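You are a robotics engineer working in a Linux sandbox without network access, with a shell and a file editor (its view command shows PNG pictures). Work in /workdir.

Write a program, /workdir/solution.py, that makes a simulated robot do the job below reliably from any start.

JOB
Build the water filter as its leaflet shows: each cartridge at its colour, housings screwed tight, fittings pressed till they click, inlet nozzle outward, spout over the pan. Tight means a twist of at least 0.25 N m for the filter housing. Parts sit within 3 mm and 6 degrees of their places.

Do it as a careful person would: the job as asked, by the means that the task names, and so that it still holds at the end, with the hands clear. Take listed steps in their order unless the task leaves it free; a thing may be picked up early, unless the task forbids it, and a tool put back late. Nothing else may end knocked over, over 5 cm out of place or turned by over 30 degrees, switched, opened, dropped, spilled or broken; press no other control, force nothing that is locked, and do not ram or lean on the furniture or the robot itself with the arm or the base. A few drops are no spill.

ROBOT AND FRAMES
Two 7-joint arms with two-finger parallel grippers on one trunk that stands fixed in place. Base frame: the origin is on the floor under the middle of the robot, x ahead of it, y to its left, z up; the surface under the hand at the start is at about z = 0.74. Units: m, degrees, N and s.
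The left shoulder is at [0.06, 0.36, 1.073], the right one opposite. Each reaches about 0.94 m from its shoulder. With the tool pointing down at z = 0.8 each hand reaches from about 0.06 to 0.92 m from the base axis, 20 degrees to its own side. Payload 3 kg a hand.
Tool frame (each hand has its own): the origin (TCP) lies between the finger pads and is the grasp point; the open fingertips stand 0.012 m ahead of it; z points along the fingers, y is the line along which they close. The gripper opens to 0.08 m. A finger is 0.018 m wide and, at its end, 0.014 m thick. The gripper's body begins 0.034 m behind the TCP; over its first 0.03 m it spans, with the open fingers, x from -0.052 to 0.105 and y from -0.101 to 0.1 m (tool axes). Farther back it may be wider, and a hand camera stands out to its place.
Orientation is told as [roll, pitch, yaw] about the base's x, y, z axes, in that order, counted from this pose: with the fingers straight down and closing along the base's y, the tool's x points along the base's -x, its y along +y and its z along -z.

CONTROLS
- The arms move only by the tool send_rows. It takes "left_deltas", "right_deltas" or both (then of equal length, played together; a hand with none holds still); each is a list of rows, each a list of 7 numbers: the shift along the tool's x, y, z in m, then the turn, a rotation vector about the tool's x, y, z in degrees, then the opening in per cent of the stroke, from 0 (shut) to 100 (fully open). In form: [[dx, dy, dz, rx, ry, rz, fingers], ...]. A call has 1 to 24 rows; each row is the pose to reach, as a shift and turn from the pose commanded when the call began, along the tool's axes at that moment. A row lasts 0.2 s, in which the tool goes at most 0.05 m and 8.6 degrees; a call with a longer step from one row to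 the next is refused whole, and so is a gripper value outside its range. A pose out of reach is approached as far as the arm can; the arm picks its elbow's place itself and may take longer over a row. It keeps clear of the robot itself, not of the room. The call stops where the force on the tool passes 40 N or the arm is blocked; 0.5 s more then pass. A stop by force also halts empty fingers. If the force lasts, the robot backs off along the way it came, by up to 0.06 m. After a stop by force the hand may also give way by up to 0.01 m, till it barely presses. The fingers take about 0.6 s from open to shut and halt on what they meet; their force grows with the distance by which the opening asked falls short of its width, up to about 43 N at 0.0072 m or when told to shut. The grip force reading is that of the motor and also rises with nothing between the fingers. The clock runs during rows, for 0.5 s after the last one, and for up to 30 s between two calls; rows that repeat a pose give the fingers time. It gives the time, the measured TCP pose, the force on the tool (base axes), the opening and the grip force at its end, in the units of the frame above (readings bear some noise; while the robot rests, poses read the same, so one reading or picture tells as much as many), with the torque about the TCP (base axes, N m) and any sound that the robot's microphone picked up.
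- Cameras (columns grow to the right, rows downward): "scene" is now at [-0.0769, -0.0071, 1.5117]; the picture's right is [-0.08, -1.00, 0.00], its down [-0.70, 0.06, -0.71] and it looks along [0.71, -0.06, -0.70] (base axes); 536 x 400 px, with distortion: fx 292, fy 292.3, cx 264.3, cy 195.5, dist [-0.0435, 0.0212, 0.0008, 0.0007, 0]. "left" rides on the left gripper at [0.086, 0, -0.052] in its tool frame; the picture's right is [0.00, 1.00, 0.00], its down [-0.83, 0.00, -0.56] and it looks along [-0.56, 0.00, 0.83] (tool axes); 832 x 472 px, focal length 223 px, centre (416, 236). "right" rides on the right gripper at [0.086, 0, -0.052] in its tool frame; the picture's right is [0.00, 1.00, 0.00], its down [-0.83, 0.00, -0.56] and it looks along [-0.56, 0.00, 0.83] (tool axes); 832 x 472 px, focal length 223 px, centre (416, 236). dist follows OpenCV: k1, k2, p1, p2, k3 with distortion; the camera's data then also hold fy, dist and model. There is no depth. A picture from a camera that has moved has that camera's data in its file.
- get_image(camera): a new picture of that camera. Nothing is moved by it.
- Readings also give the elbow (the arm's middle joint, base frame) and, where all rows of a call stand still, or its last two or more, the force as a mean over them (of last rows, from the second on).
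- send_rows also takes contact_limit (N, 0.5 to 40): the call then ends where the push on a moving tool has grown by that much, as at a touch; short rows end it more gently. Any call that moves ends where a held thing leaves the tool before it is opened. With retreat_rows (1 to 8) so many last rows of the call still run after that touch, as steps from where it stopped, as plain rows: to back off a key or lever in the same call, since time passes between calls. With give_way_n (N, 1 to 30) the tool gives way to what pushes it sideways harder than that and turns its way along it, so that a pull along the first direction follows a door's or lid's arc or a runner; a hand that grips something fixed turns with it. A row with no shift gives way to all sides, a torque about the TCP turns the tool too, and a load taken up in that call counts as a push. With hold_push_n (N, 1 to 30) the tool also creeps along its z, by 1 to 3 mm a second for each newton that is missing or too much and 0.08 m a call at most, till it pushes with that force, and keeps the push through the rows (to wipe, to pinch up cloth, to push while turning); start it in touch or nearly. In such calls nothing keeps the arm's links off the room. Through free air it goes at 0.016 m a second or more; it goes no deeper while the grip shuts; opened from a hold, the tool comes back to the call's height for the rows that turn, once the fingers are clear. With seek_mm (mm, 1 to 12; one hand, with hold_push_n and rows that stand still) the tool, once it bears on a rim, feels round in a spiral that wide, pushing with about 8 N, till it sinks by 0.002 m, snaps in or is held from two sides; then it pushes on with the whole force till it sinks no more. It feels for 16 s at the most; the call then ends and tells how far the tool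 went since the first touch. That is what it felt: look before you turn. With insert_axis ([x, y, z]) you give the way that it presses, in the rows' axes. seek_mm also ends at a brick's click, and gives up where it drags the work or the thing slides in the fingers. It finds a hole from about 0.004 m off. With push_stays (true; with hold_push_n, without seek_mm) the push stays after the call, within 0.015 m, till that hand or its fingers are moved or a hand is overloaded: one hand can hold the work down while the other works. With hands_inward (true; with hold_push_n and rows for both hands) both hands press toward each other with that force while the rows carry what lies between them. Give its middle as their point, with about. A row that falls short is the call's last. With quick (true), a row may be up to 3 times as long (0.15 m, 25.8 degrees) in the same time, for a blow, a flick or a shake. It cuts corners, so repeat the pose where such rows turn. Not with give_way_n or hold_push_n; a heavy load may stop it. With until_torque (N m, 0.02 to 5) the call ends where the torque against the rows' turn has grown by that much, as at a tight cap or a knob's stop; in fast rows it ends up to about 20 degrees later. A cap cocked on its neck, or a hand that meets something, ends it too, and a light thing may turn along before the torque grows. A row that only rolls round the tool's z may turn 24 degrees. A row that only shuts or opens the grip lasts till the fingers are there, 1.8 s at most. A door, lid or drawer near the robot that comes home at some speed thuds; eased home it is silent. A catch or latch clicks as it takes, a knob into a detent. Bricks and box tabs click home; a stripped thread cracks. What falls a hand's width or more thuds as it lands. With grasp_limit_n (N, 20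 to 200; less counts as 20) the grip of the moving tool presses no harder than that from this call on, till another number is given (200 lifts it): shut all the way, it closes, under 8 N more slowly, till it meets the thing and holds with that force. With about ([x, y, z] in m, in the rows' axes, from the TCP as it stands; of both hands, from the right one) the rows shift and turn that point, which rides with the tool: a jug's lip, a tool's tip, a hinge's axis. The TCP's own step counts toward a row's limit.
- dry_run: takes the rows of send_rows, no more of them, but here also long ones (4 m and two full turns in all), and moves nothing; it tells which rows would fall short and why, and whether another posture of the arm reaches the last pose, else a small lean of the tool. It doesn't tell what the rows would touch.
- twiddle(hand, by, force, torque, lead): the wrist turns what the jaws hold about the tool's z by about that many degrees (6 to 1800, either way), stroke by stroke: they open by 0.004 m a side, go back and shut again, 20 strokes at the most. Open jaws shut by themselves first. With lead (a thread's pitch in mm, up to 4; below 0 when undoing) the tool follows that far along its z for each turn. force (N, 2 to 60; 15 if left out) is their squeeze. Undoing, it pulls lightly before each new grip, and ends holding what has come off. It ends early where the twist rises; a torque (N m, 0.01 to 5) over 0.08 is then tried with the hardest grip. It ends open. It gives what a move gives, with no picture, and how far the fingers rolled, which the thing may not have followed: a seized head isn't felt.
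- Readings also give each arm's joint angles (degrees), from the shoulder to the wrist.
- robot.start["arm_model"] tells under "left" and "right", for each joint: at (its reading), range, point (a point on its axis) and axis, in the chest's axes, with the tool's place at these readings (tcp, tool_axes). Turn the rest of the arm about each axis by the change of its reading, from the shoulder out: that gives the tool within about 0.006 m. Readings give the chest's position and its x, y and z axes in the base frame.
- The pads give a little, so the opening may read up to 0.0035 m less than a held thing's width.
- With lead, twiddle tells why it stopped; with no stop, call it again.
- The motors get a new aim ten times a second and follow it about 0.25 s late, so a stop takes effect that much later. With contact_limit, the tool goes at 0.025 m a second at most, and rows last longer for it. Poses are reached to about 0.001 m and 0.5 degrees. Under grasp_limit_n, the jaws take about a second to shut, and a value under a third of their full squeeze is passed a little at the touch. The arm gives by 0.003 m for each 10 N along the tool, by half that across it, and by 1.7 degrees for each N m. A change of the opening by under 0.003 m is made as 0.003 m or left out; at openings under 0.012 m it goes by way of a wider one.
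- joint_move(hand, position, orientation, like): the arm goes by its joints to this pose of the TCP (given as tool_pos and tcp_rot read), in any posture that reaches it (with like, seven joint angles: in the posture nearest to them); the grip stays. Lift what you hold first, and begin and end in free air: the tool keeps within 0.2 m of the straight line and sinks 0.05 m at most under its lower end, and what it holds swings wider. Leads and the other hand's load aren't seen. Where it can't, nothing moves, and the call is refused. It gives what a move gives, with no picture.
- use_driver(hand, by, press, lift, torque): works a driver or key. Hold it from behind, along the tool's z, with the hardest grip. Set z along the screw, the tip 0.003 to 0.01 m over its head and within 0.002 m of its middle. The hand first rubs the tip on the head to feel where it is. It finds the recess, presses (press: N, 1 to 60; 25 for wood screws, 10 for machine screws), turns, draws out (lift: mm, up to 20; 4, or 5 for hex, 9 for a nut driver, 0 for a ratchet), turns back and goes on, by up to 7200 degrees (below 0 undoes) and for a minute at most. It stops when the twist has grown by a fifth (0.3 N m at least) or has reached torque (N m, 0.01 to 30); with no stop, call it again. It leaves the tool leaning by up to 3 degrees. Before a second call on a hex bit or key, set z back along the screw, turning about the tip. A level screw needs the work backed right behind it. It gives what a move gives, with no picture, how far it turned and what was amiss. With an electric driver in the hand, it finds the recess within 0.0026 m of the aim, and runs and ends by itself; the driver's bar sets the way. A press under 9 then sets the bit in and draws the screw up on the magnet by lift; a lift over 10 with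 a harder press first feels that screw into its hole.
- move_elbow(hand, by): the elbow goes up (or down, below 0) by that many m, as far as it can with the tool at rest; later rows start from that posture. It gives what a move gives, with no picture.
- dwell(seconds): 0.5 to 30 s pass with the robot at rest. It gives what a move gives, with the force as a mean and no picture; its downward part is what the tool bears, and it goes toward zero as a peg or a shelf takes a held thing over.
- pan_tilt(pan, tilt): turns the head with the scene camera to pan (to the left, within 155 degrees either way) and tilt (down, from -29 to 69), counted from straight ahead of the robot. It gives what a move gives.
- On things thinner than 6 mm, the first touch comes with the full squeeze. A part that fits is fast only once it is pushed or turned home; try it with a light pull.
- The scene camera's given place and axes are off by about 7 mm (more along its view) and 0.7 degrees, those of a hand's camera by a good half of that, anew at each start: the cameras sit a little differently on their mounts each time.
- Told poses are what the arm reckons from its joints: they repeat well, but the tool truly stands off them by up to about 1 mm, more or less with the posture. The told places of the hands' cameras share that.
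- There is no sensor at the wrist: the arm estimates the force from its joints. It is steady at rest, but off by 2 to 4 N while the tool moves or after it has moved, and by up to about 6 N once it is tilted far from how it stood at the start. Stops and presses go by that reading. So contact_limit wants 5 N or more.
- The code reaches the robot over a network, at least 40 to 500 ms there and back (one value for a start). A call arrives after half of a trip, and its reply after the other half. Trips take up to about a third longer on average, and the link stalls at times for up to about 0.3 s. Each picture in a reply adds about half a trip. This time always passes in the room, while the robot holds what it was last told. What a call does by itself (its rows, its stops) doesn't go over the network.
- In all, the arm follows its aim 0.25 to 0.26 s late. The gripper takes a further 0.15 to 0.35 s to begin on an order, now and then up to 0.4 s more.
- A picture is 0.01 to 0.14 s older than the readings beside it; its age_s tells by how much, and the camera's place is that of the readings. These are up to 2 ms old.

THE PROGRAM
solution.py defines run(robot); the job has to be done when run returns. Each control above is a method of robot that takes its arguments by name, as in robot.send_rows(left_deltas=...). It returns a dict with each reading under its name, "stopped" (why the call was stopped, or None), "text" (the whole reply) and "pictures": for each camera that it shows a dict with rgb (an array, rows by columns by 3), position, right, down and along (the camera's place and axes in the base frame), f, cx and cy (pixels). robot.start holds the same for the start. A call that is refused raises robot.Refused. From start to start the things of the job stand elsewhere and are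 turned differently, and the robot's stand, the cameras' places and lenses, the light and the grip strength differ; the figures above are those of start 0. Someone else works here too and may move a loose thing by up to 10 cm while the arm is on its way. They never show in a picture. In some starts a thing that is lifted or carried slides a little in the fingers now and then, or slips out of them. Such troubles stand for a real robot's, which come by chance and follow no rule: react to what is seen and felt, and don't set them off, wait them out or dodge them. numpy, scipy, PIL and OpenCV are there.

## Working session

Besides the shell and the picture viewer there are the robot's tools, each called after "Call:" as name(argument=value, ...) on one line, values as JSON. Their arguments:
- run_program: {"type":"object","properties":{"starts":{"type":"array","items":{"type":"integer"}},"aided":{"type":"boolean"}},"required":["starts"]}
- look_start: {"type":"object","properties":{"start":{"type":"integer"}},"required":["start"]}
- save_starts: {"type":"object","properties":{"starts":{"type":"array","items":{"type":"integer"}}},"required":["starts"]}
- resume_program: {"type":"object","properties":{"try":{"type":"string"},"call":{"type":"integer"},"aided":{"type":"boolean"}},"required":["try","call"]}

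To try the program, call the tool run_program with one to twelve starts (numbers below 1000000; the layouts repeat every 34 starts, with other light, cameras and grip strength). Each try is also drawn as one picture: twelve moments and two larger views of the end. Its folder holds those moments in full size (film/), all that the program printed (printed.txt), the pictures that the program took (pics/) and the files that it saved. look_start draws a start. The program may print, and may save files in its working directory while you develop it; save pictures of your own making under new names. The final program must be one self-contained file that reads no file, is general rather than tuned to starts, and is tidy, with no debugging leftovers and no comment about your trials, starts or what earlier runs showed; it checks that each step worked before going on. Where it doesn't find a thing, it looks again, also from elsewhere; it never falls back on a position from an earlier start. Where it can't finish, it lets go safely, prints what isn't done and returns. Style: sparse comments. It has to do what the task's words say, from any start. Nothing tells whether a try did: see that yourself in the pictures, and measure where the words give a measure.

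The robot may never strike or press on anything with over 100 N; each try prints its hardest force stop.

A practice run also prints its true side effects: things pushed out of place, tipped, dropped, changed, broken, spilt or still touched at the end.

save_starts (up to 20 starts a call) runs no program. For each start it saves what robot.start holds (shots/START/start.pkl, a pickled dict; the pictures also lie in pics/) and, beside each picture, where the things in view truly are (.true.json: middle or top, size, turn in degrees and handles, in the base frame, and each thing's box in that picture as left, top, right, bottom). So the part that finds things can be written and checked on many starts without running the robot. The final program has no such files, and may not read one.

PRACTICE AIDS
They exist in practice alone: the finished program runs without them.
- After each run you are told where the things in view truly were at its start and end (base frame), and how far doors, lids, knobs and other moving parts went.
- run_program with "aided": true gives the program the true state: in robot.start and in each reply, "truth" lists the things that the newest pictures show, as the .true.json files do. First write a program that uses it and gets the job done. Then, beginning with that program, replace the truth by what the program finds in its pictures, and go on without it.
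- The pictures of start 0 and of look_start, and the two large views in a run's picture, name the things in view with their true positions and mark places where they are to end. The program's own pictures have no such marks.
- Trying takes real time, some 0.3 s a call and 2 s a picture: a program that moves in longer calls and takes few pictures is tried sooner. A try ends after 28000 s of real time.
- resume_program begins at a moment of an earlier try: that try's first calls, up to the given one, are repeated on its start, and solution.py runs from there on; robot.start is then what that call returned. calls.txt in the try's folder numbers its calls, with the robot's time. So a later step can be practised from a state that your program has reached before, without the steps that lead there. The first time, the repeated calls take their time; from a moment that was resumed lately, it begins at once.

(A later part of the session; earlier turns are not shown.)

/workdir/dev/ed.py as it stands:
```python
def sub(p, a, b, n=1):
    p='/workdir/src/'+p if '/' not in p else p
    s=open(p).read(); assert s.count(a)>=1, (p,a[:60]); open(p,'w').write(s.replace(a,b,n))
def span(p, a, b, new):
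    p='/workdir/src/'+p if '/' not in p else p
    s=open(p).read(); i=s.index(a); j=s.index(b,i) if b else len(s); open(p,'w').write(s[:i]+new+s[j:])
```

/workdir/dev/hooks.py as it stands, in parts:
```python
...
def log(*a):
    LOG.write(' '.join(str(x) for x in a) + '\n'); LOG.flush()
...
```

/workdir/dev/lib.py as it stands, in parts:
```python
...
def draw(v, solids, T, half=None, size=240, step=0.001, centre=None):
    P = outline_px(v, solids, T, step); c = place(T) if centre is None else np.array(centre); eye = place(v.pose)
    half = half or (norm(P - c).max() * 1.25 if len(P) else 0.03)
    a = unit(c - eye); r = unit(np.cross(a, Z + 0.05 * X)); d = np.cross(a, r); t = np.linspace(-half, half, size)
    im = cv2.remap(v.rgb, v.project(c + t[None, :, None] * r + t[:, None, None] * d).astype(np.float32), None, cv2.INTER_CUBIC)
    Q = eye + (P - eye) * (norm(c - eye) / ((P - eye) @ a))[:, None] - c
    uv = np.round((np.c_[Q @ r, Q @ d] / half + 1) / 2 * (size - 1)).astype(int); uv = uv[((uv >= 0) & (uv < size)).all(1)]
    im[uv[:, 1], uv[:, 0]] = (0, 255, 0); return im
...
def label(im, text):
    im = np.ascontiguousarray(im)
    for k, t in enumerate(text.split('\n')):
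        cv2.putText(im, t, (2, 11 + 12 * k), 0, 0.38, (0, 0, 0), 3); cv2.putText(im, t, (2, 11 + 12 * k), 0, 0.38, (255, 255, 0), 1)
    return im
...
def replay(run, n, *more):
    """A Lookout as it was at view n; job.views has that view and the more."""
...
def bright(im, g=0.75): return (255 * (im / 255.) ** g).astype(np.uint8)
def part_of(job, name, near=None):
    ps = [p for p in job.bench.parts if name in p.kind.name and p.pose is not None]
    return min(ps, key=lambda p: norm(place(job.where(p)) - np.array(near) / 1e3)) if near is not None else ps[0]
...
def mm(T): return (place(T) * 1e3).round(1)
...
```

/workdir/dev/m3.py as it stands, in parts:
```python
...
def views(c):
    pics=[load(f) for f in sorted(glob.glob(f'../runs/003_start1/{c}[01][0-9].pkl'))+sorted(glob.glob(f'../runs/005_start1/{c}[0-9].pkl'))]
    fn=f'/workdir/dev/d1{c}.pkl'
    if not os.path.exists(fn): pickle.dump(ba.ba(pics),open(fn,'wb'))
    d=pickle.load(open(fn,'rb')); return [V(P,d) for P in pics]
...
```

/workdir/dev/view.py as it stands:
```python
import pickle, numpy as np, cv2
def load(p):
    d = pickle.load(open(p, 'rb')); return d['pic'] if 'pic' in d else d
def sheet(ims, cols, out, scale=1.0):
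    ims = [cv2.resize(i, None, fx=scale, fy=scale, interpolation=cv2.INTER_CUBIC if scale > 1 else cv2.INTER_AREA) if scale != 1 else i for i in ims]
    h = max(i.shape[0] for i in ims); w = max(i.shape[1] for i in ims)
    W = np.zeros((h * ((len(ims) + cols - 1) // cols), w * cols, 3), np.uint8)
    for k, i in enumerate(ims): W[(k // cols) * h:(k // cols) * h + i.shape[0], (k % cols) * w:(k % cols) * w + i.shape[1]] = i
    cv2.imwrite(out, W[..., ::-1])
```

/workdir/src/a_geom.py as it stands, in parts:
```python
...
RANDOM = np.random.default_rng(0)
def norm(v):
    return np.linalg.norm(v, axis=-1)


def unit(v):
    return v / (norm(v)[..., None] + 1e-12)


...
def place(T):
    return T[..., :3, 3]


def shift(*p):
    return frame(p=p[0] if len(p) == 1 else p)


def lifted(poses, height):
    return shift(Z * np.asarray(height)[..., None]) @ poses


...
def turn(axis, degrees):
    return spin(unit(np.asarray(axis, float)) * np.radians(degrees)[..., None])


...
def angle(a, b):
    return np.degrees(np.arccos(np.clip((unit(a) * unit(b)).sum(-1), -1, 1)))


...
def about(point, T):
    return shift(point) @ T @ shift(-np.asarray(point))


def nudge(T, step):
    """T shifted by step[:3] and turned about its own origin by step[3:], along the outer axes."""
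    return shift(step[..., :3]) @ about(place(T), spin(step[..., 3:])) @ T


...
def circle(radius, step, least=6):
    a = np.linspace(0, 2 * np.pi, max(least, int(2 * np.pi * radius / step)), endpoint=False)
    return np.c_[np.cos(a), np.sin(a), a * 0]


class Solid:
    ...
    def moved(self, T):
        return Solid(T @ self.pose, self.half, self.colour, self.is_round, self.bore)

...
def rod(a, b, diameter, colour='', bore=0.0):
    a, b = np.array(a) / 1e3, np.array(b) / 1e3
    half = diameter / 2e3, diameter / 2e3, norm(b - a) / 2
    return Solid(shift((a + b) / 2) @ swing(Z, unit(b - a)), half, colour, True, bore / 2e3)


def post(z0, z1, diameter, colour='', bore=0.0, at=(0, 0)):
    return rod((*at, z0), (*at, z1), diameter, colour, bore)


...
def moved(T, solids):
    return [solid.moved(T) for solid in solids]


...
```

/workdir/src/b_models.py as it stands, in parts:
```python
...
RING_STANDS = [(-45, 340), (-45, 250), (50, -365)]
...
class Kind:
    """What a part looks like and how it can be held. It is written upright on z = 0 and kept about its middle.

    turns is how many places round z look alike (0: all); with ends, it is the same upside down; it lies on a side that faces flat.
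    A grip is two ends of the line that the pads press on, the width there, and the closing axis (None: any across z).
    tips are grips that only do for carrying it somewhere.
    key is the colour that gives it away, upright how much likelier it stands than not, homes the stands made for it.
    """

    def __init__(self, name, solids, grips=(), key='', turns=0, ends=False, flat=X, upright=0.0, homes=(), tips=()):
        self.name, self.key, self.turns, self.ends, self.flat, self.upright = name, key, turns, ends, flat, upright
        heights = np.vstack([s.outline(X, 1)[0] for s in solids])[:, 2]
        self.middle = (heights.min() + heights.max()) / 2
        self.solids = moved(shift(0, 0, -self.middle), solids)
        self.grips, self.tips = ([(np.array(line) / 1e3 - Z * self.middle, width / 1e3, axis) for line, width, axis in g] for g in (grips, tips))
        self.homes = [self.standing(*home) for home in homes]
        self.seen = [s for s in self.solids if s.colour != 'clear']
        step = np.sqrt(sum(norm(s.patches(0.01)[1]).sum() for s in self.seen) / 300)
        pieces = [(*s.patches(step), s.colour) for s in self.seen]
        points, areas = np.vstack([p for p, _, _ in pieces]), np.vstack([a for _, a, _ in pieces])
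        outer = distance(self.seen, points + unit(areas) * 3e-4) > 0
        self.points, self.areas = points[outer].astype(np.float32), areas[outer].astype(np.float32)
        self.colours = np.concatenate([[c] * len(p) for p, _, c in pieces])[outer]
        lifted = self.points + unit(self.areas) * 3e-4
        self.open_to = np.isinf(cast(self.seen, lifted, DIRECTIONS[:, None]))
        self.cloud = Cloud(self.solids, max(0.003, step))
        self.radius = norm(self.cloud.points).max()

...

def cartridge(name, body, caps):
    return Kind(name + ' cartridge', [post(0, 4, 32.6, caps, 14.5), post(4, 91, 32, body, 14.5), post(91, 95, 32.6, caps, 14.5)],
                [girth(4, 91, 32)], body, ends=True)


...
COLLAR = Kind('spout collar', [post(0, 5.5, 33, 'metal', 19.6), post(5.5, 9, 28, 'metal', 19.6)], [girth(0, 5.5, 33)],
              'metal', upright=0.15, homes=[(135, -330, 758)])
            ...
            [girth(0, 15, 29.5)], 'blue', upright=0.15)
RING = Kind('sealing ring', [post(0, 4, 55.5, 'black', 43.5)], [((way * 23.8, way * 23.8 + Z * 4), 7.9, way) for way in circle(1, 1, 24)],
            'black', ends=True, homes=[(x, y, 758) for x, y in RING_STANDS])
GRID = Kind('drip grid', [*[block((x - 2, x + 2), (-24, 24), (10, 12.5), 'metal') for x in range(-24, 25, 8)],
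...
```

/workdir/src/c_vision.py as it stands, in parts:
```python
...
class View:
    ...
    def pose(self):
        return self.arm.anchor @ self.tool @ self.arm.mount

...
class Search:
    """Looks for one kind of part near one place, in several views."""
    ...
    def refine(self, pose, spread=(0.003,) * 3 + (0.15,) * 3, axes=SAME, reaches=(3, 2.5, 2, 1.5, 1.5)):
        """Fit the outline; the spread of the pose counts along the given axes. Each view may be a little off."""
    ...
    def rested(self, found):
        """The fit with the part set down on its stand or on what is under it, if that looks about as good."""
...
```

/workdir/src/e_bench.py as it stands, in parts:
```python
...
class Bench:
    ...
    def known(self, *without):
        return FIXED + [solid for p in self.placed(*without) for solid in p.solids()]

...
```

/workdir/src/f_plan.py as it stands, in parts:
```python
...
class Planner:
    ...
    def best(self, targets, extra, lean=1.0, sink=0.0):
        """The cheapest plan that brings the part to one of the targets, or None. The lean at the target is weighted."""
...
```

```bash
cd /workdir; cat > dev/t.py <<'E'
from lib import *
import re
ims=[]
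for s in (0,2,3,14):
    for l in open(f'/workdir/runs/023_start{s}/log.txt'):
        m=re.match(r'EXP th (\d+) lim 200 dr (\S+) az (\d+).* v(\d+)',l)
        if not m or m[1]=='0': continue
        out=f'{s} th{m[1]} az{m[3]}'
        for n in (int(m[4]),int(m[4])+1):
            job=replay(f'023_start{s}',n); v=job.views[0]
            ring=min([p for p in job.bench.parts if p.kind is RING and p.pose is not None],key=lambda p:norm(place(p.pose)-place(job.arm.pose)))
            prior=lifted(ring.pose,0.04)
            S=Search(RING,[v],job.bench.known(),place(prior),0.03,loose=False)
            wall=place(job.arm.pose@shift(0,0,0.012))
            fs=[S.refine(about(wall,turn(job.arm.pose[:3,0],a))@prior,(5e-4,5e-4,3e-4,0.05,0.05,0.01),job.arm.pose) for a in (-30,-20,-10,0,10,20,30)]
            f=max(fs,key=lambda f:f.edges+0.3*f.fill)
            out+=f' | dz {(f.pose[2,3]-prior[2,3])*1e3:.1f} dxy {norm((place(f.pose)-place(prior))[:2])*1e3:.1f} tilt {angle(f.pose[:3,2],Z):.0f} e {f.edges:.2f}'
        print(out)
        if len(ims)<8: ims.append(label(bright(draw(v,RING.solids,f.pose,0.05,240)),out[:14]))
cv2.imwrite('/workdir/dev/o.png',np.vstack([np.hstack(ims[:4]),np.hstack(ims[4:])])[...,::-1])
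E
dev/py dev/t.py
```

```text
Traceback (most recent call last):
  File "/workdir/dev/t.py", line 15, in <module>
    fs=[S.refine(about(wall,turn(job.arm.pose[:3,0],a))@prior,(5e-4,5e-4,3e-4,0.05,0.05,0.01),job.arm.pose) for a in (-30,-20,-10,0,10,20,30)]
        ~~~~~~~~^^^^^^^^^^^^^^^^^^^^^^^^^^^^^^^^^^^^^^^^^^^^^^^^^^^^^^^^^^^^^^^^^^^^^^^^^^^^^^^^^^^^^^^^^^^
  File "/workdir/src/c_vision.py", line 252, in refine
    cameras = inverse(np.array([w.pose for w in self.windows]))
  File "/workdir/src/a_geom.py", line 54, in inverse
    R = T[..., :3, :3].swapaxes(-1, -2)
        ~^^^^^^^^^^^^^
IndexError: too many indices for array: array is 1-dimensional, but 2 were indexed
```

View /workdir/dev/o.png

```text
The path /workdir/dev/o.png does not exist. Please provide a valid path.
```

```bash
cd /workdir; sed -i 's/            wall=place/            if not S.windows: out+=" | none"; continue\n            wall=place/; s/job.bench.known(),place(prior)/job.bench.known(ring),place(prior)/' dev/t.py; dev/py dev/t.py
```

```text
0 th12 az270 | none | noneTraceback (most recent call last):
  File "/workdir/dev/t.py", line 20, in <module>
    if len(ims)<8: ims.append(label(bright(draw(v,RING.solids,f.pose,0.05,240)),out[:14]))
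                                                              ^
NameError: name 'f' is not defined
```

```bash
cd /workdir; grep -B14 -m1 "^EXP th 12 lim 200" runs/023_start0/log.txt | cut -c1-150; cat > dev/t2.py <<'E'
from lib import *
import re
l=[l for l in open('/workdir/runs/023_start0/log.txt') if l.startswith('EXP th 12 lim 200')][0]
n=int(l.split(' v')[-1]); job=replay('023_start0',n); print(mm(job.arm.pose),[mm(p.pose) for p in job.bench.parts if p.kind is RING])
cv2.imwrite('/workdir/dev/o.png',job.views[0].rgb[...,::-1])
E
dev/py dev/t2.py
```

```text
    c102 161.2 l send_ {'grasp_limit_n': 200} p=(-44.7 312.9 771.7) F=[-0.0, -0.0, 3.0] gap=4.2 
    c103 162.8 l send_  p=(-44.5 312.7 779.2) F=[0.0, -0.0, -1.0] gap=4.2 
    c104 163.7 l send_  p=(-44.8 313.1 811.5) F=[-0.0, 0.0, -1.0] gap=4.2 
    c105 164.8 l dwell  p=(-44.9 313.1 811.4) F=[-0.0, 0.0, -1.0] gap=4.2 
    c107 165.9 l send_  p=(-45.5 313.1 890.8) F=[1.0, 0.0, -1.0] gap=4.2 
    c108 167.1 l send_  p=(-44.8 312.7 811.2) F=[-0.0, -1.0, 0.0] gap=4.2 
    c109 168.0 l send_  p=(-45.1 312.6 891.7) F=[1.0, 1.0, -0.0] gap=4.2 
    c110 169.0 l send_  p=(-44.6 312.8 811.9) F=[-0.0, -0.0, 1.0] gap=4.2 
    c111 170.1 l dwell  p=(-45.0 312.9 811.4) F=[-0.0, -0.0, 0.0] gap=4.2 
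    c113 171.6 l send_  p=(-44.4 313.3 779.4) F=[0.0, 0.0, 1.0] gap=4.2 
    c114 175.0 l send_ {'contact_limit': 5} p=(-44.4 312.8 771.8) F=[0.0, -1.0, 1.0] gap=4.2 ! ['stopped in row 14 (left hand): touch']
   lower 5 N -> 0.1 clicks 0 xy [ 0.3 -0.1]
    c115 176.2 l send_ {'grasp_limit_n': 200} p=(-44.3 312.9 771.8) F=[0.0, -1.0, 1.0] gap=14.0 
    c116 177.3 l send_  p=(-44.8 312.8 811.6) F=[-0.0, -0.0, 0.0] gap=14.0 
EXP th 12 lim 200 dr 0 az 270 h -0.7 F [-0. -0.  3.] gaps 4.2 4.2 4.2 4.2 v20
[-44.9 313.1 811.4] [array([-45., 340., 760.]), array([-44.9, 249.9, 760. ]), array([  49.7, -364.8,  760. ])]
```

View /workdir/dev/o.png

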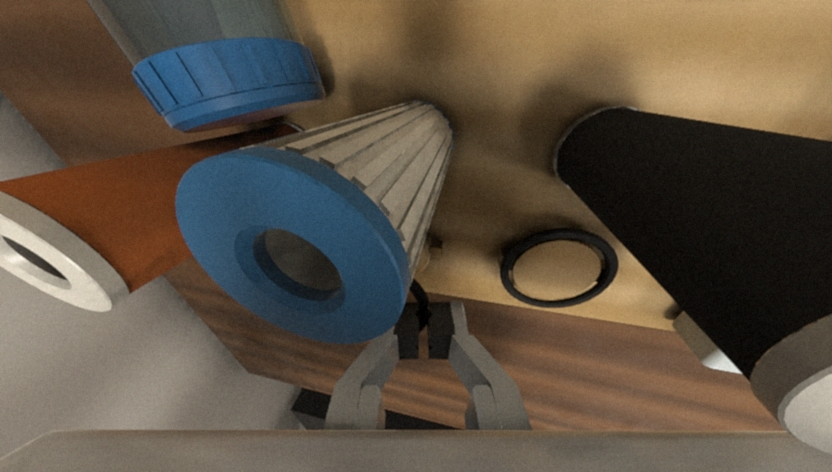

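```bash
cd /workdir; sed -i 's/if len(ims)<8: ims/if len(ims)<8 and S.windows: ims/' dev/t.py; dev/py dev/t.py
```

```text
0 th12 az270 | none | none
0 th22 az135 | dz -0.1 dxy 0.7 tilt 1 e 0.41 | dz -0.0 dxy 0.6 tilt 1 e 0.40
0 th12 az240 | dz 0.2 dxy 0.4 tilt 3 e 0.36 | dz 0.2 dxy 0.4 tilt 0 e 0.34
0 th22 az105 | dz -0.2 dxy 0.7 tilt 2 e 0.44 | dz -0.1 dxy 0.3 tilt 2 e 0.43
0 th12 az345 | dz -0.2 dxy 0.8 tilt 0 e 0.44 | dz -0.1 dxy 1.0 tilt 1 e 0.45
2 th12 az90 | dz 0.0 dxy 0.3 tilt 3 e 0.47 | dz -0.3 dxy 0.5 tilt 3 e 0.35
2 th22 az105 | dz -0.4 dxy 1.0 tilt 2 e 0.49 | dz -0.3 dxy 0.7 tilt 2 e 0.51
2 th22 az240 | dz -0.1 dxy 0.3 tilt 3 e 0.46 | dz -0.2 dxy 0.3 tilt 3 e 0.47
2 th12 az165 | dz -0.1 dxy 1.3 tilt 1 e 0.38 | dz -0.1 dxy 0.8 tilt 2 e 0.29
2 th22 az30 | dz -0.2 dxy 0.5 tilt 1 e 0.45 | dz -0.2 dxy 0.4 tilt 1 e 0.44
2 th12 az15 | dz 0.2 dxy 0.6 tilt 1 e 0.45 | dz 0.3 dxy 1.1 tilt 2 e 0.42
3 th12 az150 | dz -0.2 dxy 0.6 tilt 2 e 0.35 | dz -0.1 dxy 0.3 tilt 4 e 0.41
3 th22 az165 | dz 4.3 dxy 0.5 tilt 6 e 0.46 | dz 4.4 dxy 0.4 tilt 6 e 0.46
3 th22 az165 | dz 0.2 dxy 1.0 tilt 3 e 0.46 | dz 0.1 dxy 0.3 tilt 1 e 0.41
3 th12 az210 | dz 0.0 dxy 0.3 tilt 1 e 0.28 | dz 4.2 dxy 0.7 tilt 8 e 0.31
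3 th12 az345 | dz -0.3 dxy 0.9 tilt 1 e 0.43 | dz -0.3 dxy 0.9 tilt 1 e 0.33
3 th22 az30 | dz -0.2 dxy 0.5 tilt 2 e 0.38 | dz -0.1 dxy 0.4 tilt 2 e 0.39
14 th22 az120 | dz 0.1 dxy 0.8 tilt 1 e 0.48 | dz 0.6 dxy 1.4 tilt 1 e 0.49
14 th12 az165 | dz -0.3 dxy 0.7 tilt 2 e 0.35 | dz 4.3 dxy 0.4 tilt 12 e 0.39
14 th22 az135 | dz -0.0 dxy 0.3 tilt 2 e 0.39 | dz -0.2 dxy 0.6 tilt 2 e 0.41
14 th12 az195 | dz -0.3 dxy 1.0 tilt 3 e 0.51 | dz -0.0 dxy 0.7 tilt 3 e 0.47
14 th22 az135 | dz 0.0 dxy 1.4 tilt 1 e 0.45 | dz -0.1 dxy 1.0 tilt 1 e 0.49
```

View /workdir/dev/o.png

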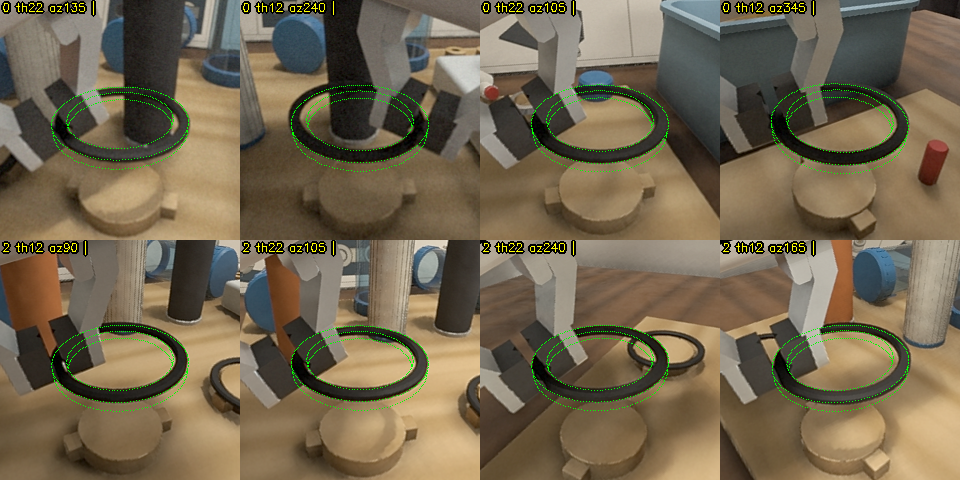

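```bash
cd /workdir; sed -n 95,236p src/a_geom.py
```

```text
    a = np.linspace(0, 2 * np.pi, max(least, int(2 * np.pi * radius / step)), endpoint=False)
    return np.c_[np.cos(a), np.sin(a), a * 0]


class Solid:
    """A box, or a cylinder along its own z that may be hollow."""

    def __init__(self, pose, half, colour, is_round=False, bore=0.0):
        self.pose, self.half, self.colour, self.is_round, self.bore = pose, np.array(half), colour, is_round, bore

    def moved(self, T):
        return Solid(T @ self.pose, self.half, self.colour, self.is_round, self.bore)

    def local(self, points):
        return (points - place(self.pose)) @ self.pose[:3, :3]

    def corners(self):
        return apply(self.pose, self.half * list(itertools.product((-1, 1), repeat=3)))

    def distance(self, points):
        x, y, z = np.moveaxis(self.local(points), -1, 0)
        if self.is_round:
            radius = np.sqrt(x * x + y * y)
            x, y = np.maximum(radius - self.half[0], (self.bore or -1) - radius), -1
        else:
            x, y = abs(x) - self.half[0], abs(y) - self.half[1]
        z = abs(z) - self.half[2]
        outside = np.sqrt(np.maximum(x, 0) ** 2 + np.maximum(y, 0) ** 2 + np.maximum(z, 0) ** 2)
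        return outside + np.minimum(np.maximum(np.maximum(x, y), z), 0)

    def cast(self, eye, rays, shrink=0.0):
        """The multiple of each ray at which it first meets the solid, or infinity."""
        o = np.moveaxis(self.local(eye), -1, 0)
        d = np.moveaxis(rays @ self.pose[:3, :3], -1, 0) + 1e-12
        half, enter, leave = self.half - shrink, -np.inf, np.inf
        for k in (2,) if self.is_round else (0, 1, 2):
            middle, span = -o[k] / d[k], half[k] / abs(d[k])
            enter, leave = np.maximum(enter, middle - span), np.minimum(leave, middle + span)
        if self.is_round:
            square = d[0] ** 2 + d[1] ** 2
            middle = -(o[0] * d[0] + o[1] * d[1]) / square
            miss = o[0] ** 2 + o[1] ** 2 - middle ** 2 * square
            span = np.sqrt(np.maximum(half[0] ** 2 - miss, 0) / square)
            enter, leave = np.maximum(enter, middle - span), np.minimum(leave, middle + span)
            if self.bore:
                span = np.sqrt(np.maximum((self.bore + shrink) ** 2 - miss, 0) / square)
                enter = np.where(abs(enter - middle) < span, middle + span, enter)
        return np.where((enter < leave) & (enter > 0), enter, np.inf)

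    def outline(self, eye, step):
        """Points and directions along the edges and the silhouette, hidden ones too."""
        points, along = [], []
        if self.is_round:
            for radius, end in itertools.product(filter(None, (self.half[0], self.bore)), (-1, 1)):
                ring = circle(radius, step, 12)
                points.append(ring * radius + Z * end * self.half[2])
                along.append(np.cross(Z, ring))
            o, t = self.local(eye), spread(self.half[2], step)
            for side in (-1, 1):
                a = np.arctan2(o[1], o[0]) + side * np.arccos(min(1, self.half[0] / (np.hypot(o[0], o[1]) + 1e-9)))
                points.append(np.c_[t * 0 + np.cos(a), t * 0 + np.sin(a), t] * self.half)
                along.append(np.tile(Z, (len(t), 1)))
        else:
            for k, u, v in itertools.product(range(3), (-1, 1), (-1, 1)):
                t = spread(self.half[k], step)
                points.append(np.roll(np.c_[t, t * 0 + u, t * 0 + v], k, 1) * self.half)
                along.append(np.tile(np.eye(3)[k], (len(t), 1)))
        return apply(self.pose, np.vstack(points)), np.vstack(along) @ self.pose[:3, :3].T

    def patches(self, step):
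        """Middles of small pieces of the surface, and their outward areas."""
        points, areas, (a, _, h) = [], [], self.half
        if self.is_round:
            heights = spread(h, step) * h
            for (radius, side), z in itertools.product(((a, 1), (self.bore, -1))[:1 + bool(self.bore)], heights):
                ring = circle(radius, step)
                points.append(ring * radius + Z * z)
                areas.append(ring * side * 4 * np.pi * radius * h / len(ring) / len(heights))
            radii = (a + self.bore) / 2 + spread((a - self.bore) / 2, step) * (a - self.bore) / 2
            for radius, end in itertools.product(radii, (-1, 1)):
                ring = circle(radius, step, 3)
                points.append(ring * radius + Z * end * h)
                areas.append(ring * 0 + Z * end * 2 * np.pi * radius * (a - self.bore) / len(ring) / len(radii))
        else:
            for k, end in itertools.product(range(3), (-1, 1)):
                _, b, c = np.roll(self.half, -k)
                face = np.roll(list(itertools.product([end], spread(b, step), spread(c, step))), k, 1)
                points.append(face * self.half)
                areas.append(face * 0 + np.eye(3)[k] * end * 4 * b * c / len(face))
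        return apply(self.pose, np.vstack(points)), np.vstack(areas) @ self.pose[:3, :3].T


def rod(a, b, diameter, colour='', bore=0.0):
    a, b = np.array(a) / 1e3, np.array(b) / 1e3
    half = diameter / 2e3, diameter / 2e3, norm(b - a) / 2
    return Solid(shift((a + b) / 2) @ swing(Z, unit(b - a)), half, colour, True, bore / 2e3)


def post(z0, z1, diameter, colour='', bore=0.0, at=(0, 0)):
    return rod((*at, z0), (*at, z1), diameter, colour, bore)


def block(xs, ys, zs, colour=''):
    bounds = np.array([xs, ys, zs]) / 1e3
    return Solid(shift(bounds.mean(1)), abs(bounds[:, 1] - bounds[:, 0]) / 2, colour)


def moved(T, solids):
    return [solid.moved(T) for solid in solids]


def distance(solids, points):
    return np.min([solid.distance(points) for solid in solids], 0)


def cast(solids, eye, rays, shrink=0.0):
    return np.min([solid.cast(eye, rays, shrink) for solid in solids], 0)


class Cloud:
    """Points all over some solids, in small groups, for testing many poses against obstacles at once."""

    def __init__(self, solids, step):
        points = np.vstack([p for s in solids for p in (s.patches(step)[0], s.outline(X, step)[0])])
        self.points = points[distance(solids, points) > -1e-4]
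        groups = [self.points]
        while len(groups[0]) > 24:
            groups = [half for g in groups for half in np.array_split(g[g[:, np.ptp(g, axis=0).argmax()].argsort()], 2)]
        self.groups = np.array([np.resize(g, groups[0].shape) for g in groups])
        self.middles = self.groups.mean(1)
        self.radii = norm(self.groups - self.middles[:, None]).max(1)

    def clearance(self, poses, obstacles, cap=0.02):
        """The least distance to the obstacles at each pose; it is exact up to cap, unless they overlap by far."""
        poses = poses.reshape(-1, 4, 4)
        least, size = np.full(len(poses), cap), norm(self.points).max()
        for solid in obstacles:
            near = np.flatnonzero((solid.distance(place(poses)) < size + least) & (least > min(cap, 0) - 0.002))
            if len(near):
                n, g = np.nonzero(solid.distance(apply(poses[near], self.middles)) < self.radii + least[near, None])
                np.minimum.at(least, near[n], solid.distance(apply(poses[near[n]], self.groups[g])).min(1))
        return least
```

```bash
cd /workdir; cat > dev/t.py <<'E'
from lib import *
import re
cases=[]
for s in (0,2,3,14):
    for l in open(f'/workdir/runs/023_start{s}/log.txt'):
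        m=re.match(r'EXP th (\d+) lim 200 dr (\S+) az (\d+).* v(\d+)',l)
        if not m or m[1]!='22': continue
        job=replay(f'023_start{s}',int(m[4])); ring=min([p for p in job.bench.parts if p.kind is RING and p.pose is not None],key=lambda p:norm(place(p.pose)-place(job.arm.pose)))
        cases.append((job,ring))
for R,d in ((25,4),(24.5,4.5),(24.5,5),(24.75,5),(25,5),(24.5,5.5),(24,5),(25,4.5)):
    P=circle(R/np.cos(np.pi/20)**0.66,1,20)+Z*d/2
    K=Kind('r',[rod(a,b,d,'black') for a,b in zip(P,np.roll(P,1,0))],key='black',ends=True)
    out=[];t=time.time()
    for job,ring in cases:
        prior=lifted(ring.pose,0.04); S=Search(K,job.views,job.bench.known(ring),place(prior),0.03,loose=False)
        f=S.refine(prior,(1e-3,1e-3,5e-4,0.02,0.02,0.001),job.arm.pose); out.append((f.edges,f.fill,(f.pose[2,3]-prior[2,3])*1e3,norm((place(f.pose)-place(prior))[:2])*1e3))
    print(R,d,np.mean(out,0).round(2),np.std(out,0).round(2),round(time.time()-t,1))
E
dev/py dev/t.py
```

```text
25 4 [ 0.22 -0.5  -0.02  0.92] [0.1  0.28 0.38 0.32] 4.5
24.5 4.5 [ 0.21 -0.46  0.03  0.88] [0.09 0.23 0.4  0.31] 4.4
24.5 5 [ 0.22 -0.38  0.01  0.85] [0.1  0.19 0.37 0.36] 4.6
24.75 5 [ 0.22 -0.39  0.04  0.89] [0.09 0.19 0.37 0.33] 4.8
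25 5 [ 0.22 -0.39  0.01  0.85] [0.1  0.19 0.37 0.36] 4.8
24.5 5.5 [ 0.22 -0.35  0.02  0.85] [0.09 0.17 0.47 0.44] 5.0
24 5 [ 0.22 -0.39  0.03  0.89] [0.1  0.19 0.37 0.33] 5.1
25 4.5 [ 0.21 -0.51  0.03  0.86] [0.09 0.25 0.4  0.32] 4.6
```

```bash
cd /workdir; sed -i 's|P=circle(R/np.cos(np.pi/20)\*\*0.66,1,20)+Z\*d/2|P=circle(1,1,20)*R/np.cos(np.pi/20)**0.66+Z*d/2|' dev/t.py; dev/py dev/t.py
```

```text
25 4 [0.39 0.58 0.56 0.73] [0.03 0.19 0.36 0.41] 1.0
24.5 4.5 [0.48 0.5  0.54 0.62] [0.07 0.2  0.34 0.25] 1.0
24.5 5 [0.49 0.44 0.56 0.83] [0.08 0.15 0.27 0.49] 1.0
24.75 5 [0.52 0.45 0.6  1.05] [0.09 0.16 0.26 0.49] 1.0
25 5 [0.54 0.46 0.59 1.17] [0.07 0.15 0.25 0.35] 1.0
24.5 5.5 [0.38 0.35 0.4  0.89] [0.04 0.13 0.28 0.48] 1.0
24 5 [0.41 0.36 0.21 0.57] [0.07 0.18 0.38 0.23] 1.0
25 4.5 [0.57 0.54 0.77 0.99] [0.08 0.16 0.27 0.35] 1.0
```

```bash
cd /workdir; dev/py - <<'E'
from ed import sub, span
f='src/b_models.py'
sub(f,"""RING = Kind('sealing ring', [post(0, 4, 55.5, 'black', 43.5)], [((way * 23.8, way * 23.8 + Z * 4), 7.9, way) for way in circle(1, 1, 24)],
            'black', ends=True, homes=[(x, y, 758) for x, y in RING_STANDS])""",
"""HOOP = circle(1, 1, 20) * 25.2 + Z * 2
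RING = Kind('sealing ring', [post(0, 4, 54.4, 'black', 45.2)], [wall(way, slant) for way in circle(1, 1, 24) for slant in (0, 0.33, -0.33)],
            'black', ends=True, homes=[(x, y, 758) for x, y in RING_STANDS],
            look=[rod(a, b, 4.5, 'black') for a, b in zip(HOOP, np.roll(HOOP, 1, 0))])""")
sub(f,"""def cartridge(""","""def wall(way, slant):
    middle, along = way * 24.2 + Z * 2, unit(Z + way * slant) * 2
    return (middle - along, middle + along), 6.5, unit(way - Z * slant)


def cartridge(""")
sub(f,"homes=(), tips=()):","homes=(), tips=(), look=()):")
sub(f,"""        self.seen = [s for s in self.solids if s.colour != 'clear']""","""        self.seen = moved(shift(0, 0, -self.middle), look) or [s for s in self.solids if s.colour != 'clear']""")
sub(f,"tips are grips that only do for carrying it somewhere.","tips are grips that only do for carrying it somewhere, look is its shape to the eye where the solids are too rough for that.")
E
grep -n "LOCATE.*ring\|INHAND\|lower\|^ [A-Z]" runs/022_start1/log.txt | awk -F: '$1>1' | sed -n '/TAKE direct sealing/,$p' | cut -c1-170 | sed -n 9,34p
```

```text
904:  INHAND v123 (-0.3 23.6 12.3) d [ 2.5  0.6 -0.7] r [-2.  -3.6  1.8] #16 q 0.49 e 0.41 f 0.31 s 1.1 lead 1.00
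905: INSERT sealing ring [c731 t1172.6 r848 u194]
908: TROUBLE the part slipped out of the fingers
909: RECOVER sealing ring [c733 t1176.8 r851 u195]
914: TAKE direct sealing ring 6.8 l w7+16 lean 0 tcp (6.1 22.8 13.0) [c734 t1178.1 r859 u200]
922:  LOCATE v[124, 125] sealing ring (-44.2 338.5 760.0) -> (-42.0 338.9 760.0) tilt 0 turn 0.0 q 0.67 e 0.57 f 0.52 s 2.6 lead 1.00
926:   lower 5 N -> -0.4 clicks 2 xy [-0.  -0.2]
929: TROUBLE the fingers have missed the sealing ring
930: RECOVER sealing ring [c747 t1199.4 r869 u200]
936: TAKE direct sealing ring 6.8 l w7+16 lean 0 tcp (6.1 -22.8 13.0) [c749 t1202.7 r877 u205]
944:  LOCATE v[126, 127] sealing ring (-42.0 338.9 760.0) -> (-47.3 337.5 762.0) tilt 0 turn 0.0 q 0.61 e 0.51 f 0.65 s 2.8 lead 1.00
948:   lower 5 N -> -2.7 clicks 2 xy [ 0.1 -0.3]
953:  INHAND v128 (0.4 23.6 10.6) d [ 0.6  0.7 -0.6] r [-0.3  0.1  0. ] #0 q 0.53 e 0.43 f 0.49 s 1.0 lead 1.00
954: INSERT sealing ring [c765 t1226.7 r888 u206]
961:  INHAND v129 (1.1 24.3 10.0) d [0.2 0.1 0. ] r [-0.   0.1 -0. ] #0 q 0.57 e 0.47 f 0.76 s 1.0 lead 1.00
965:   lower 5 N -> 15.2 clicks 2 xy [0.6 0.3]
973:  LOCATE v[130, 131] sealing ring (40.0 125.0 784.5) -> (40.1 123.6 795.4) tilt 1 turn 1.3 q 0.53 e 0.43 f 0.75 s 3.5 lead 1.00
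975: PRESS sealing ring [c781 t1250.0 r905 u208]
984:   lower 10 N -> 14.9 clicks 2 xy [ 0.5 -0.5]
991:  LOCATE v[133, 134] sealing ring (40.1 123.6 795.4) -> (38.8 123.0 796.0) tilt 2 turn 3.4 q 0.58 e 0.48 f 0.81 s 2.7 lead 1.00
993: PRESS sealing ring [c796 t1267.4 r914 u209]
1002:   lower 10 N -> 15.0 clicks 2 xy [0.5 0.2]
1009:  LOCATE v[136, 137] sealing ring (38.8 123.0 796.0) -> (40.1 122.2 795.5) tilt 4 turn 3.1 q 0.54 e 0.44 f 0.92 s 2.6 lead 1.00
1014: MAKE_ROOM  [c811 t1285.3 r981 u254]
1018: TROUBLE the sealing ring can't be got at
1019: RECOVER sealing ring [c811 t1285.3 r1033 u291]
```

```bash
cd /workdir; cat > dev/t.py <<'E'
from lib import *
ims=[]
for run,ns,near in (('022_start1',(130,131),(40,125,790)),('022_start1',(136,137),(40,125,790)),('022_start1',(126,127),(-45,340,760)),('022_start8',(109,110),(40,125,790)),('022_start8',(112,113),(40,125,790)),('022_start0',(103,104),(50,-365,760))):
    job=replay(run,ns[1],ns[0]); p=part_of(job,'ring',near); t=time.time()
    S=Search(RING,job.views,job.bench.known(p),place(p.pose),0.02)
    f=S.best(nudge(p.pose, RANDOM.normal(0,1,(400,6))*np.repeat([0.005,0.005/RING.radius],3)),[p.pose]); g=S.rested(f)
    print(run,ns,mm(f.pose),round(angle(f.pose[:3,2],Z)),round(f.edges,2),round(f.fill,2),'rested',mm(g.pose),round(g.edges,2),round(time.time()-t,1))
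    ims.append(np.vstack([bright(draw(v,RING.seen,f.pose,0.042,200,0.004)) for v in job.views]))
cv2.imwrite('/workdir/dev/o.png',np.hstack(ims)[...,::-1])
E
dev/py dev/t.py
```

```text
022_start1 (130, 131) [ 39.8 123.2 797.6] 3 0.58 0.71 rested [ 39.8 123.2 797.6] 0.58 0.8
022_start1 (136, 137) [ 40.4 122.9 797. ] 5 0.57 0.85 rested [ 41.1 122.3 793.7] 0.39 0.9
022_start1 (126, 127) [-46.9 337.7 762.8] 0 0.63 0.61 rested [-46.6 337.9 761.9] 0.62 0.7
022_start8 (109, 110) [ 39.8 125.5 789.5] 11 0.47 0.84 rested [ 39.6 125.3 787.2] 0.35 0.9
022_start8 (112, 113) [ 41.1 126.3 784.7] 1 0.58 0.81 rested [ 41.1 126.3 784.7] 0.58 0.8
022_start0 (103, 104) [  47.6 -366.2  763.3] 0 0.53 0.65 rested [  48.5 -365.5  760. ] 0.41 0.6
```

View /workdir/dev/o.png

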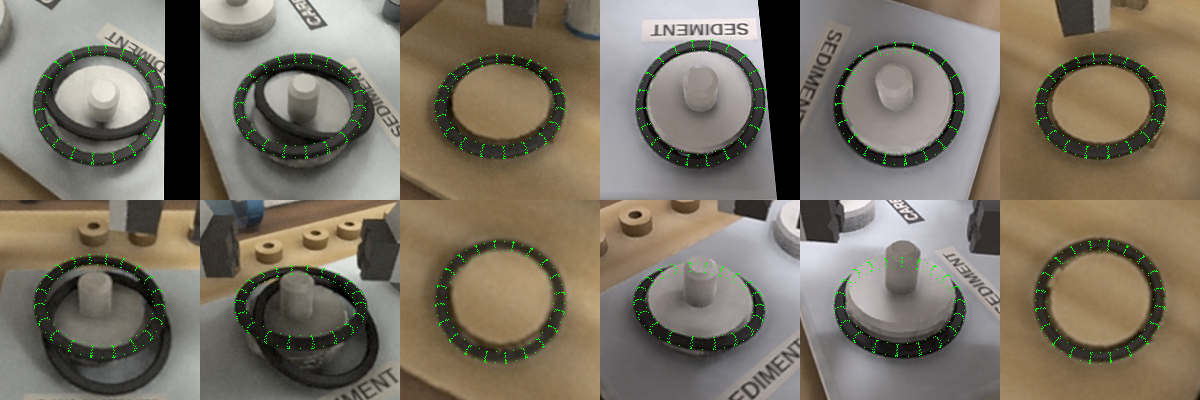

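```bash
cd /workdir; cat > dev/t.py <<'E'
from lib import *
import re
cases=[]
for run in ('022_start0','022_start5','022_start8','020_start14','022_start2'):
    for l in open(f'/workdir/runs/{run}/log.txt'):
        m=re.match(r'  LOCATE v\[(\d+), (\d+)\] sealing ring .* -> \((\S+) (\S+) (\S+)\) tilt (\d+)',l)
        if m and int(m[6])<4:
            P=np.array([float(m[k]) for k in (3,4,5)]); z=760 if 758<P[2]<765 else 781.5 if 780<P[2]<786 else 742 if P[2]<746 else None
            if z:
                job=replay(run,int(m[2]),int(m[1])); cases.append((job,part_of(job,'ring',P),shift(P[0]/1e3,P[1]/1e3,z/1e3)))
print(len(cases))
for R,d in ((25.2,4.5),(25.2,5),(25.5,4.5),(25.5,5),(25.8,4.5),(25.5,4),(25.2,5.5)):
    P=circle(1,1,20)*R+Z*2
    K=Kind('r',RING.solids,key='black',ends=True); K=Kind('r',[post(0,4,54.4,'black',45.2)],key='black',ends=True,look=[rod(a,b,d,'black') for a,b in zip(P,np.roll(P,1,0))])
    out=[]
    for job,ring,T in cases:
        S=Search(K,job.views,job.bench.known(ring),place(T),0.02)
        f=S.refine(S.refine(T).pose); g=S.refine(T,(0.003,0.003,2e-5,3e-4,3e-4,0.1)); out.append((f.edges,g.edges,(f.pose[2,3]-T[2,3])*1e3,T[2,3]*1e3))
    out=np.array(out); print(R,d,*[f'z{z}: {out[out[:,3].round(1)==z,:3].mean(0).round(2)} sd {out[out[:,3].round(1)==z,2].std():.1f}' for z in (742,760,781.5)])
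E
dev/py dev/t.py
```

```text
33
25.2 4.5 z742: [0.56 0.44 2.81] sd 1.1 z760: [0.58 0.42 3.52] sd 0.5 z781.5: [0.51 0.4  1.34] sd 1.7
25.2 5 z742: [0.68 0.52 2.36] sd 0.8 z760: [0.63 0.48 2.8 ] sd 0.2 z781.5: [0.62 0.47 1.81] sd 0.9
25.5 4.5 z742: [0.57 0.49 2.1 ] sd 0.7 z760: [0.6  0.49 2.55] sd 0.2 z781.5: [0.58 0.46 1.65] sd 1.1
25.5 5 z742: [0.7  0.66 1.44] sd 0.5 z760: [0.64 0.59 1.63] sd 0.2 z781.5: [0.64 0.59 0.9 ] sd 0.8
25.8 4.5 z742: [0.56 0.54 1.3 ] sd 0.5 z760: [0.6  0.57 1.42] sd 0.2 z781.5: [0.62 0.58 0.88] sd 0.4
25.5 4 z742: [0.44 0.4  2.68] sd 1.2 z760: [0.52 0.4  3.55] sd 0.5 z781.5: [0.51 0.4  1.53] sd 1.4
25.2 5.5 z742: [0.59 0.51 1.71] sd 0.7 z760: [0.58 0.53 1.91] sd 0.3 z781.5: [0.67 0.62 1.21] sd 0.3
```

```bash
cd /workdir; sed -i 's/circle(1, 1, 20) \* 25.2 + Z/circle(1, 1, 20) * 25.7 + Z/; s/rod(a, b, 4.5, .black.) for a, b in zip(HOOP/rod(a, b, 5, '"'black'"') for a, b in zip(HOOP/' src/b_models.py; grep -H "LOCATE.*collar" runs/02[0-2]*/log.txt | cut -c6-175; cat > dev/t.py <<'E'
from lib import *
import re
ims=[]
for run in ('022_start2','022_start0','022_start8'):
    ls=[m for l in open(f'/workdir/runs/{run}/log.txt') if (m:=re.match(r'  LOCATE v\[(\d+), (\d+)\] spout collar .* -> \((\S+) (\S+) (\S+)\) tilt (\d+)',l))]
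    for m in (ls[0],ls[-1]):
        job=replay(run,int(m[2]),int(m[1])); P=np.array([float(m[k]) for k in (3,4,5)]); T=shift(P/1e3)
        ims.append(np.vstack([bright(draw(v,COLLAR.seen,T,0.026,200,0.003)) for v in job.views]))
cv2.imwrite('/workdir/dev/o.png',np.hstack(ims)[...,::-1])
E
dev/py dev/t.py
```

```text
020_start14/log.txt:  LOCATE v[116, 117] spout collar (135.4 -330.2 762.5) -> (134.7 -330.4 762.5) tilt 0 turn 0.0 q 0.78 e 0.68 f 0.62 s 2.3 lead 0.62
020_start14/log.txt:  LOCATE v[120, 121] spout collar (45.3 -134.8 784.8) -> (44.3 -136.0 785.8) tilt 2 turn 2.0 q 0.67 e 0.57 f 0.53 s 0.8 lead 0.45
022_start0/log.txt:  LOCATE v[82, 83] spout collar (135.0 -330.3 762.5) -> (134.3 -330.4 762.5) tilt 0 turn 0.0 q 0.77 e 0.67 f 0.61 s 2.3 lead 0.54
022_start0/log.txt:  LOCATE v[85, 86] spout collar (-39.8 -135.1 788.1) -> (-40.0 -136.0 784.5) tilt 0 turn 0.2 q 0.66 e 0.56 f 0.39 s 2.3 lead 0.55
022_start0/log.txt:  LOCATE v[87, 88] spout collar (-40.0 -136.0 784.5) -> (-40.3 -136.0 784.5) tilt 0 turn 0.0 q 0.77 e 0.67 f 0.76 s 2.1 lead 0.59
022_start0/log.txt:  LOCATE v[91, 92] spout collar (45.2 -135.0 784.9) -> (44.8 -134.6 784.9) tilt 2 turn 1.7 q 0.63 e 0.53 f 0.48 s 1.7 lead 0.45
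022_start1/log.txt:  LOCATE v[98, 99] spout collar (135.4 -330.3 762.5) -> (134.8 -331.2 764.7) tilt 1 turn 0.8 q 0.79 e 0.69 f 0.62 s 2.3 lead 0.66
022_start1/log.txt:  LOCATE v[103, 104] spout collar (135.1 -331.1 762.5) -> (135.1 -330.9 762.5) tilt 0 turn 0.0 q 0.81 e 0.71 f 0.71 s 2.3 lead 0.69
022_start1/log.txt:  LOCATE v[107, 108] spout collar (45.3 -135.5 784.8) -> (45.4 -135.3 784.5) tilt 1 turn 1.4 q 0.61 e 0.51 f 0.50 s 1.7 lead 0.40
022_start2/log.txt:  LOCATE v[84, 85] spout collar (135.8 -330.3 762.5) -> (131.1 -331.0 764.5) tilt 0 turn 0.0 q 0.75 e 0.65 f 0.68 s 2.4 lead 0.57
022_start2/log.txt:  LOCATE v[88, 89] spout collar (-159.9 -119.9 749.3) -> (-160.9 -120.6 744.5) tilt 0 turn 0.2 q 0.56 e 0.46 f 0.61 s 2.3 lead 0.47
022_start2/log.txt:  LOCATE v[90, 91] spout collar (-160.9 -120.6 744.5) -> (-160.5 -120.6 744.5) tilt 0 turn 0.0 q 0.66 e 0.56 f 0.62 s 2.3 lead 0.51
022_start2/log.txt:  LOCATE v[94, 95] spout collar (45.1 -134.7 784.5) -> (37.0 -133.0 800.5) tilt 50 turn 50.2 q 0.42 e 0.32 f 0.78 s 1.5 lead 0.22
022_start2/log.txt:  LOCATE v[96, 97] spout collar (37.0 -133.0 800.5) -> (45.2 -133.0 791.8) tilt 20 turn 61.0 q 0.57 e 0.47 f 0.61 s 0.6 lead 0.43
022_start2/log.txt:  LOCATE v[96, 97, 98, 99] spout collar (45.2 -133.0 791.8) -> (45.0 -134.9 784.5) tilt 0 turn 19.8 q 0.54 e 0.44 f 0.49 s 2.7 lead 0.32
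022_start3/log.txt:  LOCATE v[68, 69] spout collar (135.3 -330.5 762.5) -> (125.5 -332.6 769.6) tilt 14 turn 14.1 q 0.53 e 0.43 f 0.56 s 2.2 lead 0.30
022_start3/log.txt:  LOCATE v[68, 69, 70, 71] spout collar (125.5 -332.6 769.6) -> (127.3 -332.9 764.2) tilt 20 turn 11.0 q 0.70 e 0.60 f 0.52 s 4.4 lead 0.53
022_start3/log.txt:  LOCATE v[72, 73] spout collar (127.3 -332.9 764.2) -> (126.6 -333.1 764.4) tilt 18 turn 2.0 q 0.73 e 0.63 f 0.79 s 2.0 lead 0.51
022_start3/log.txt:  LOCATE v[76, 77] spout collar (44.1 -135.0 786.4) -> (44.2 -134.4 784.9) tilt 3 turn 2.9 q 0.60 e 0.50 f 0.42 s 1.6 lead 0.41
022_start5/log.txt:  LOCATE v[87, 88] spout collar (135.6 -330.2 762.5) -> (136.1 -330.4 762.5) tilt 0 turn 0.0 q 0.73 e 0.63 f 0.70 s 2.4 lead 0.62
022_start5/log.txt:  LOCATE v[91, 92] spout collar (44.2 -134.8 785.0) -> (43.7 -134.9 784.8) tilt 2 turn 1.6 q 0.69 e 0.59 f 0.37 s 2.0 lead 0.37
022_start8/log.txt:  LOCATE v[84, 85] spout collar (135.1 -330.3 762.5) -> (133.7 -330.2 762.5) tilt 0 turn 0.0 q 0.74 e 0.64 f 0.74 s 2.2 lead 0.58
022_start8/log.txt:  LOCATE v[87, 88] spout collar (-159.8 -119.8 757.7) -> (-144.2 -125.9 744.5) tilt 0 turn 63.5 q 0.76 e 0.66 f 0.53 s 1.5 lead 0.38
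022_start8/log.txt:  LOCATE v[89, 90] spout collar (-144.2 -125.9 744.5) -> (-144.8 -124.6 744.5) tilt 0 turn 0.0 q 0.75 e 0.65 f 0.61 s 2.3 lead 0.69
022_start8/log.txt:  LOCATE v[93, 94] spout collar (45.3 -134.7 784.5) -> (44.9 -134.7 784.9) tilt 1 turn 1.1 q 0.63 e 0.53 f 0.60 s 1.7 lead 0.46
```

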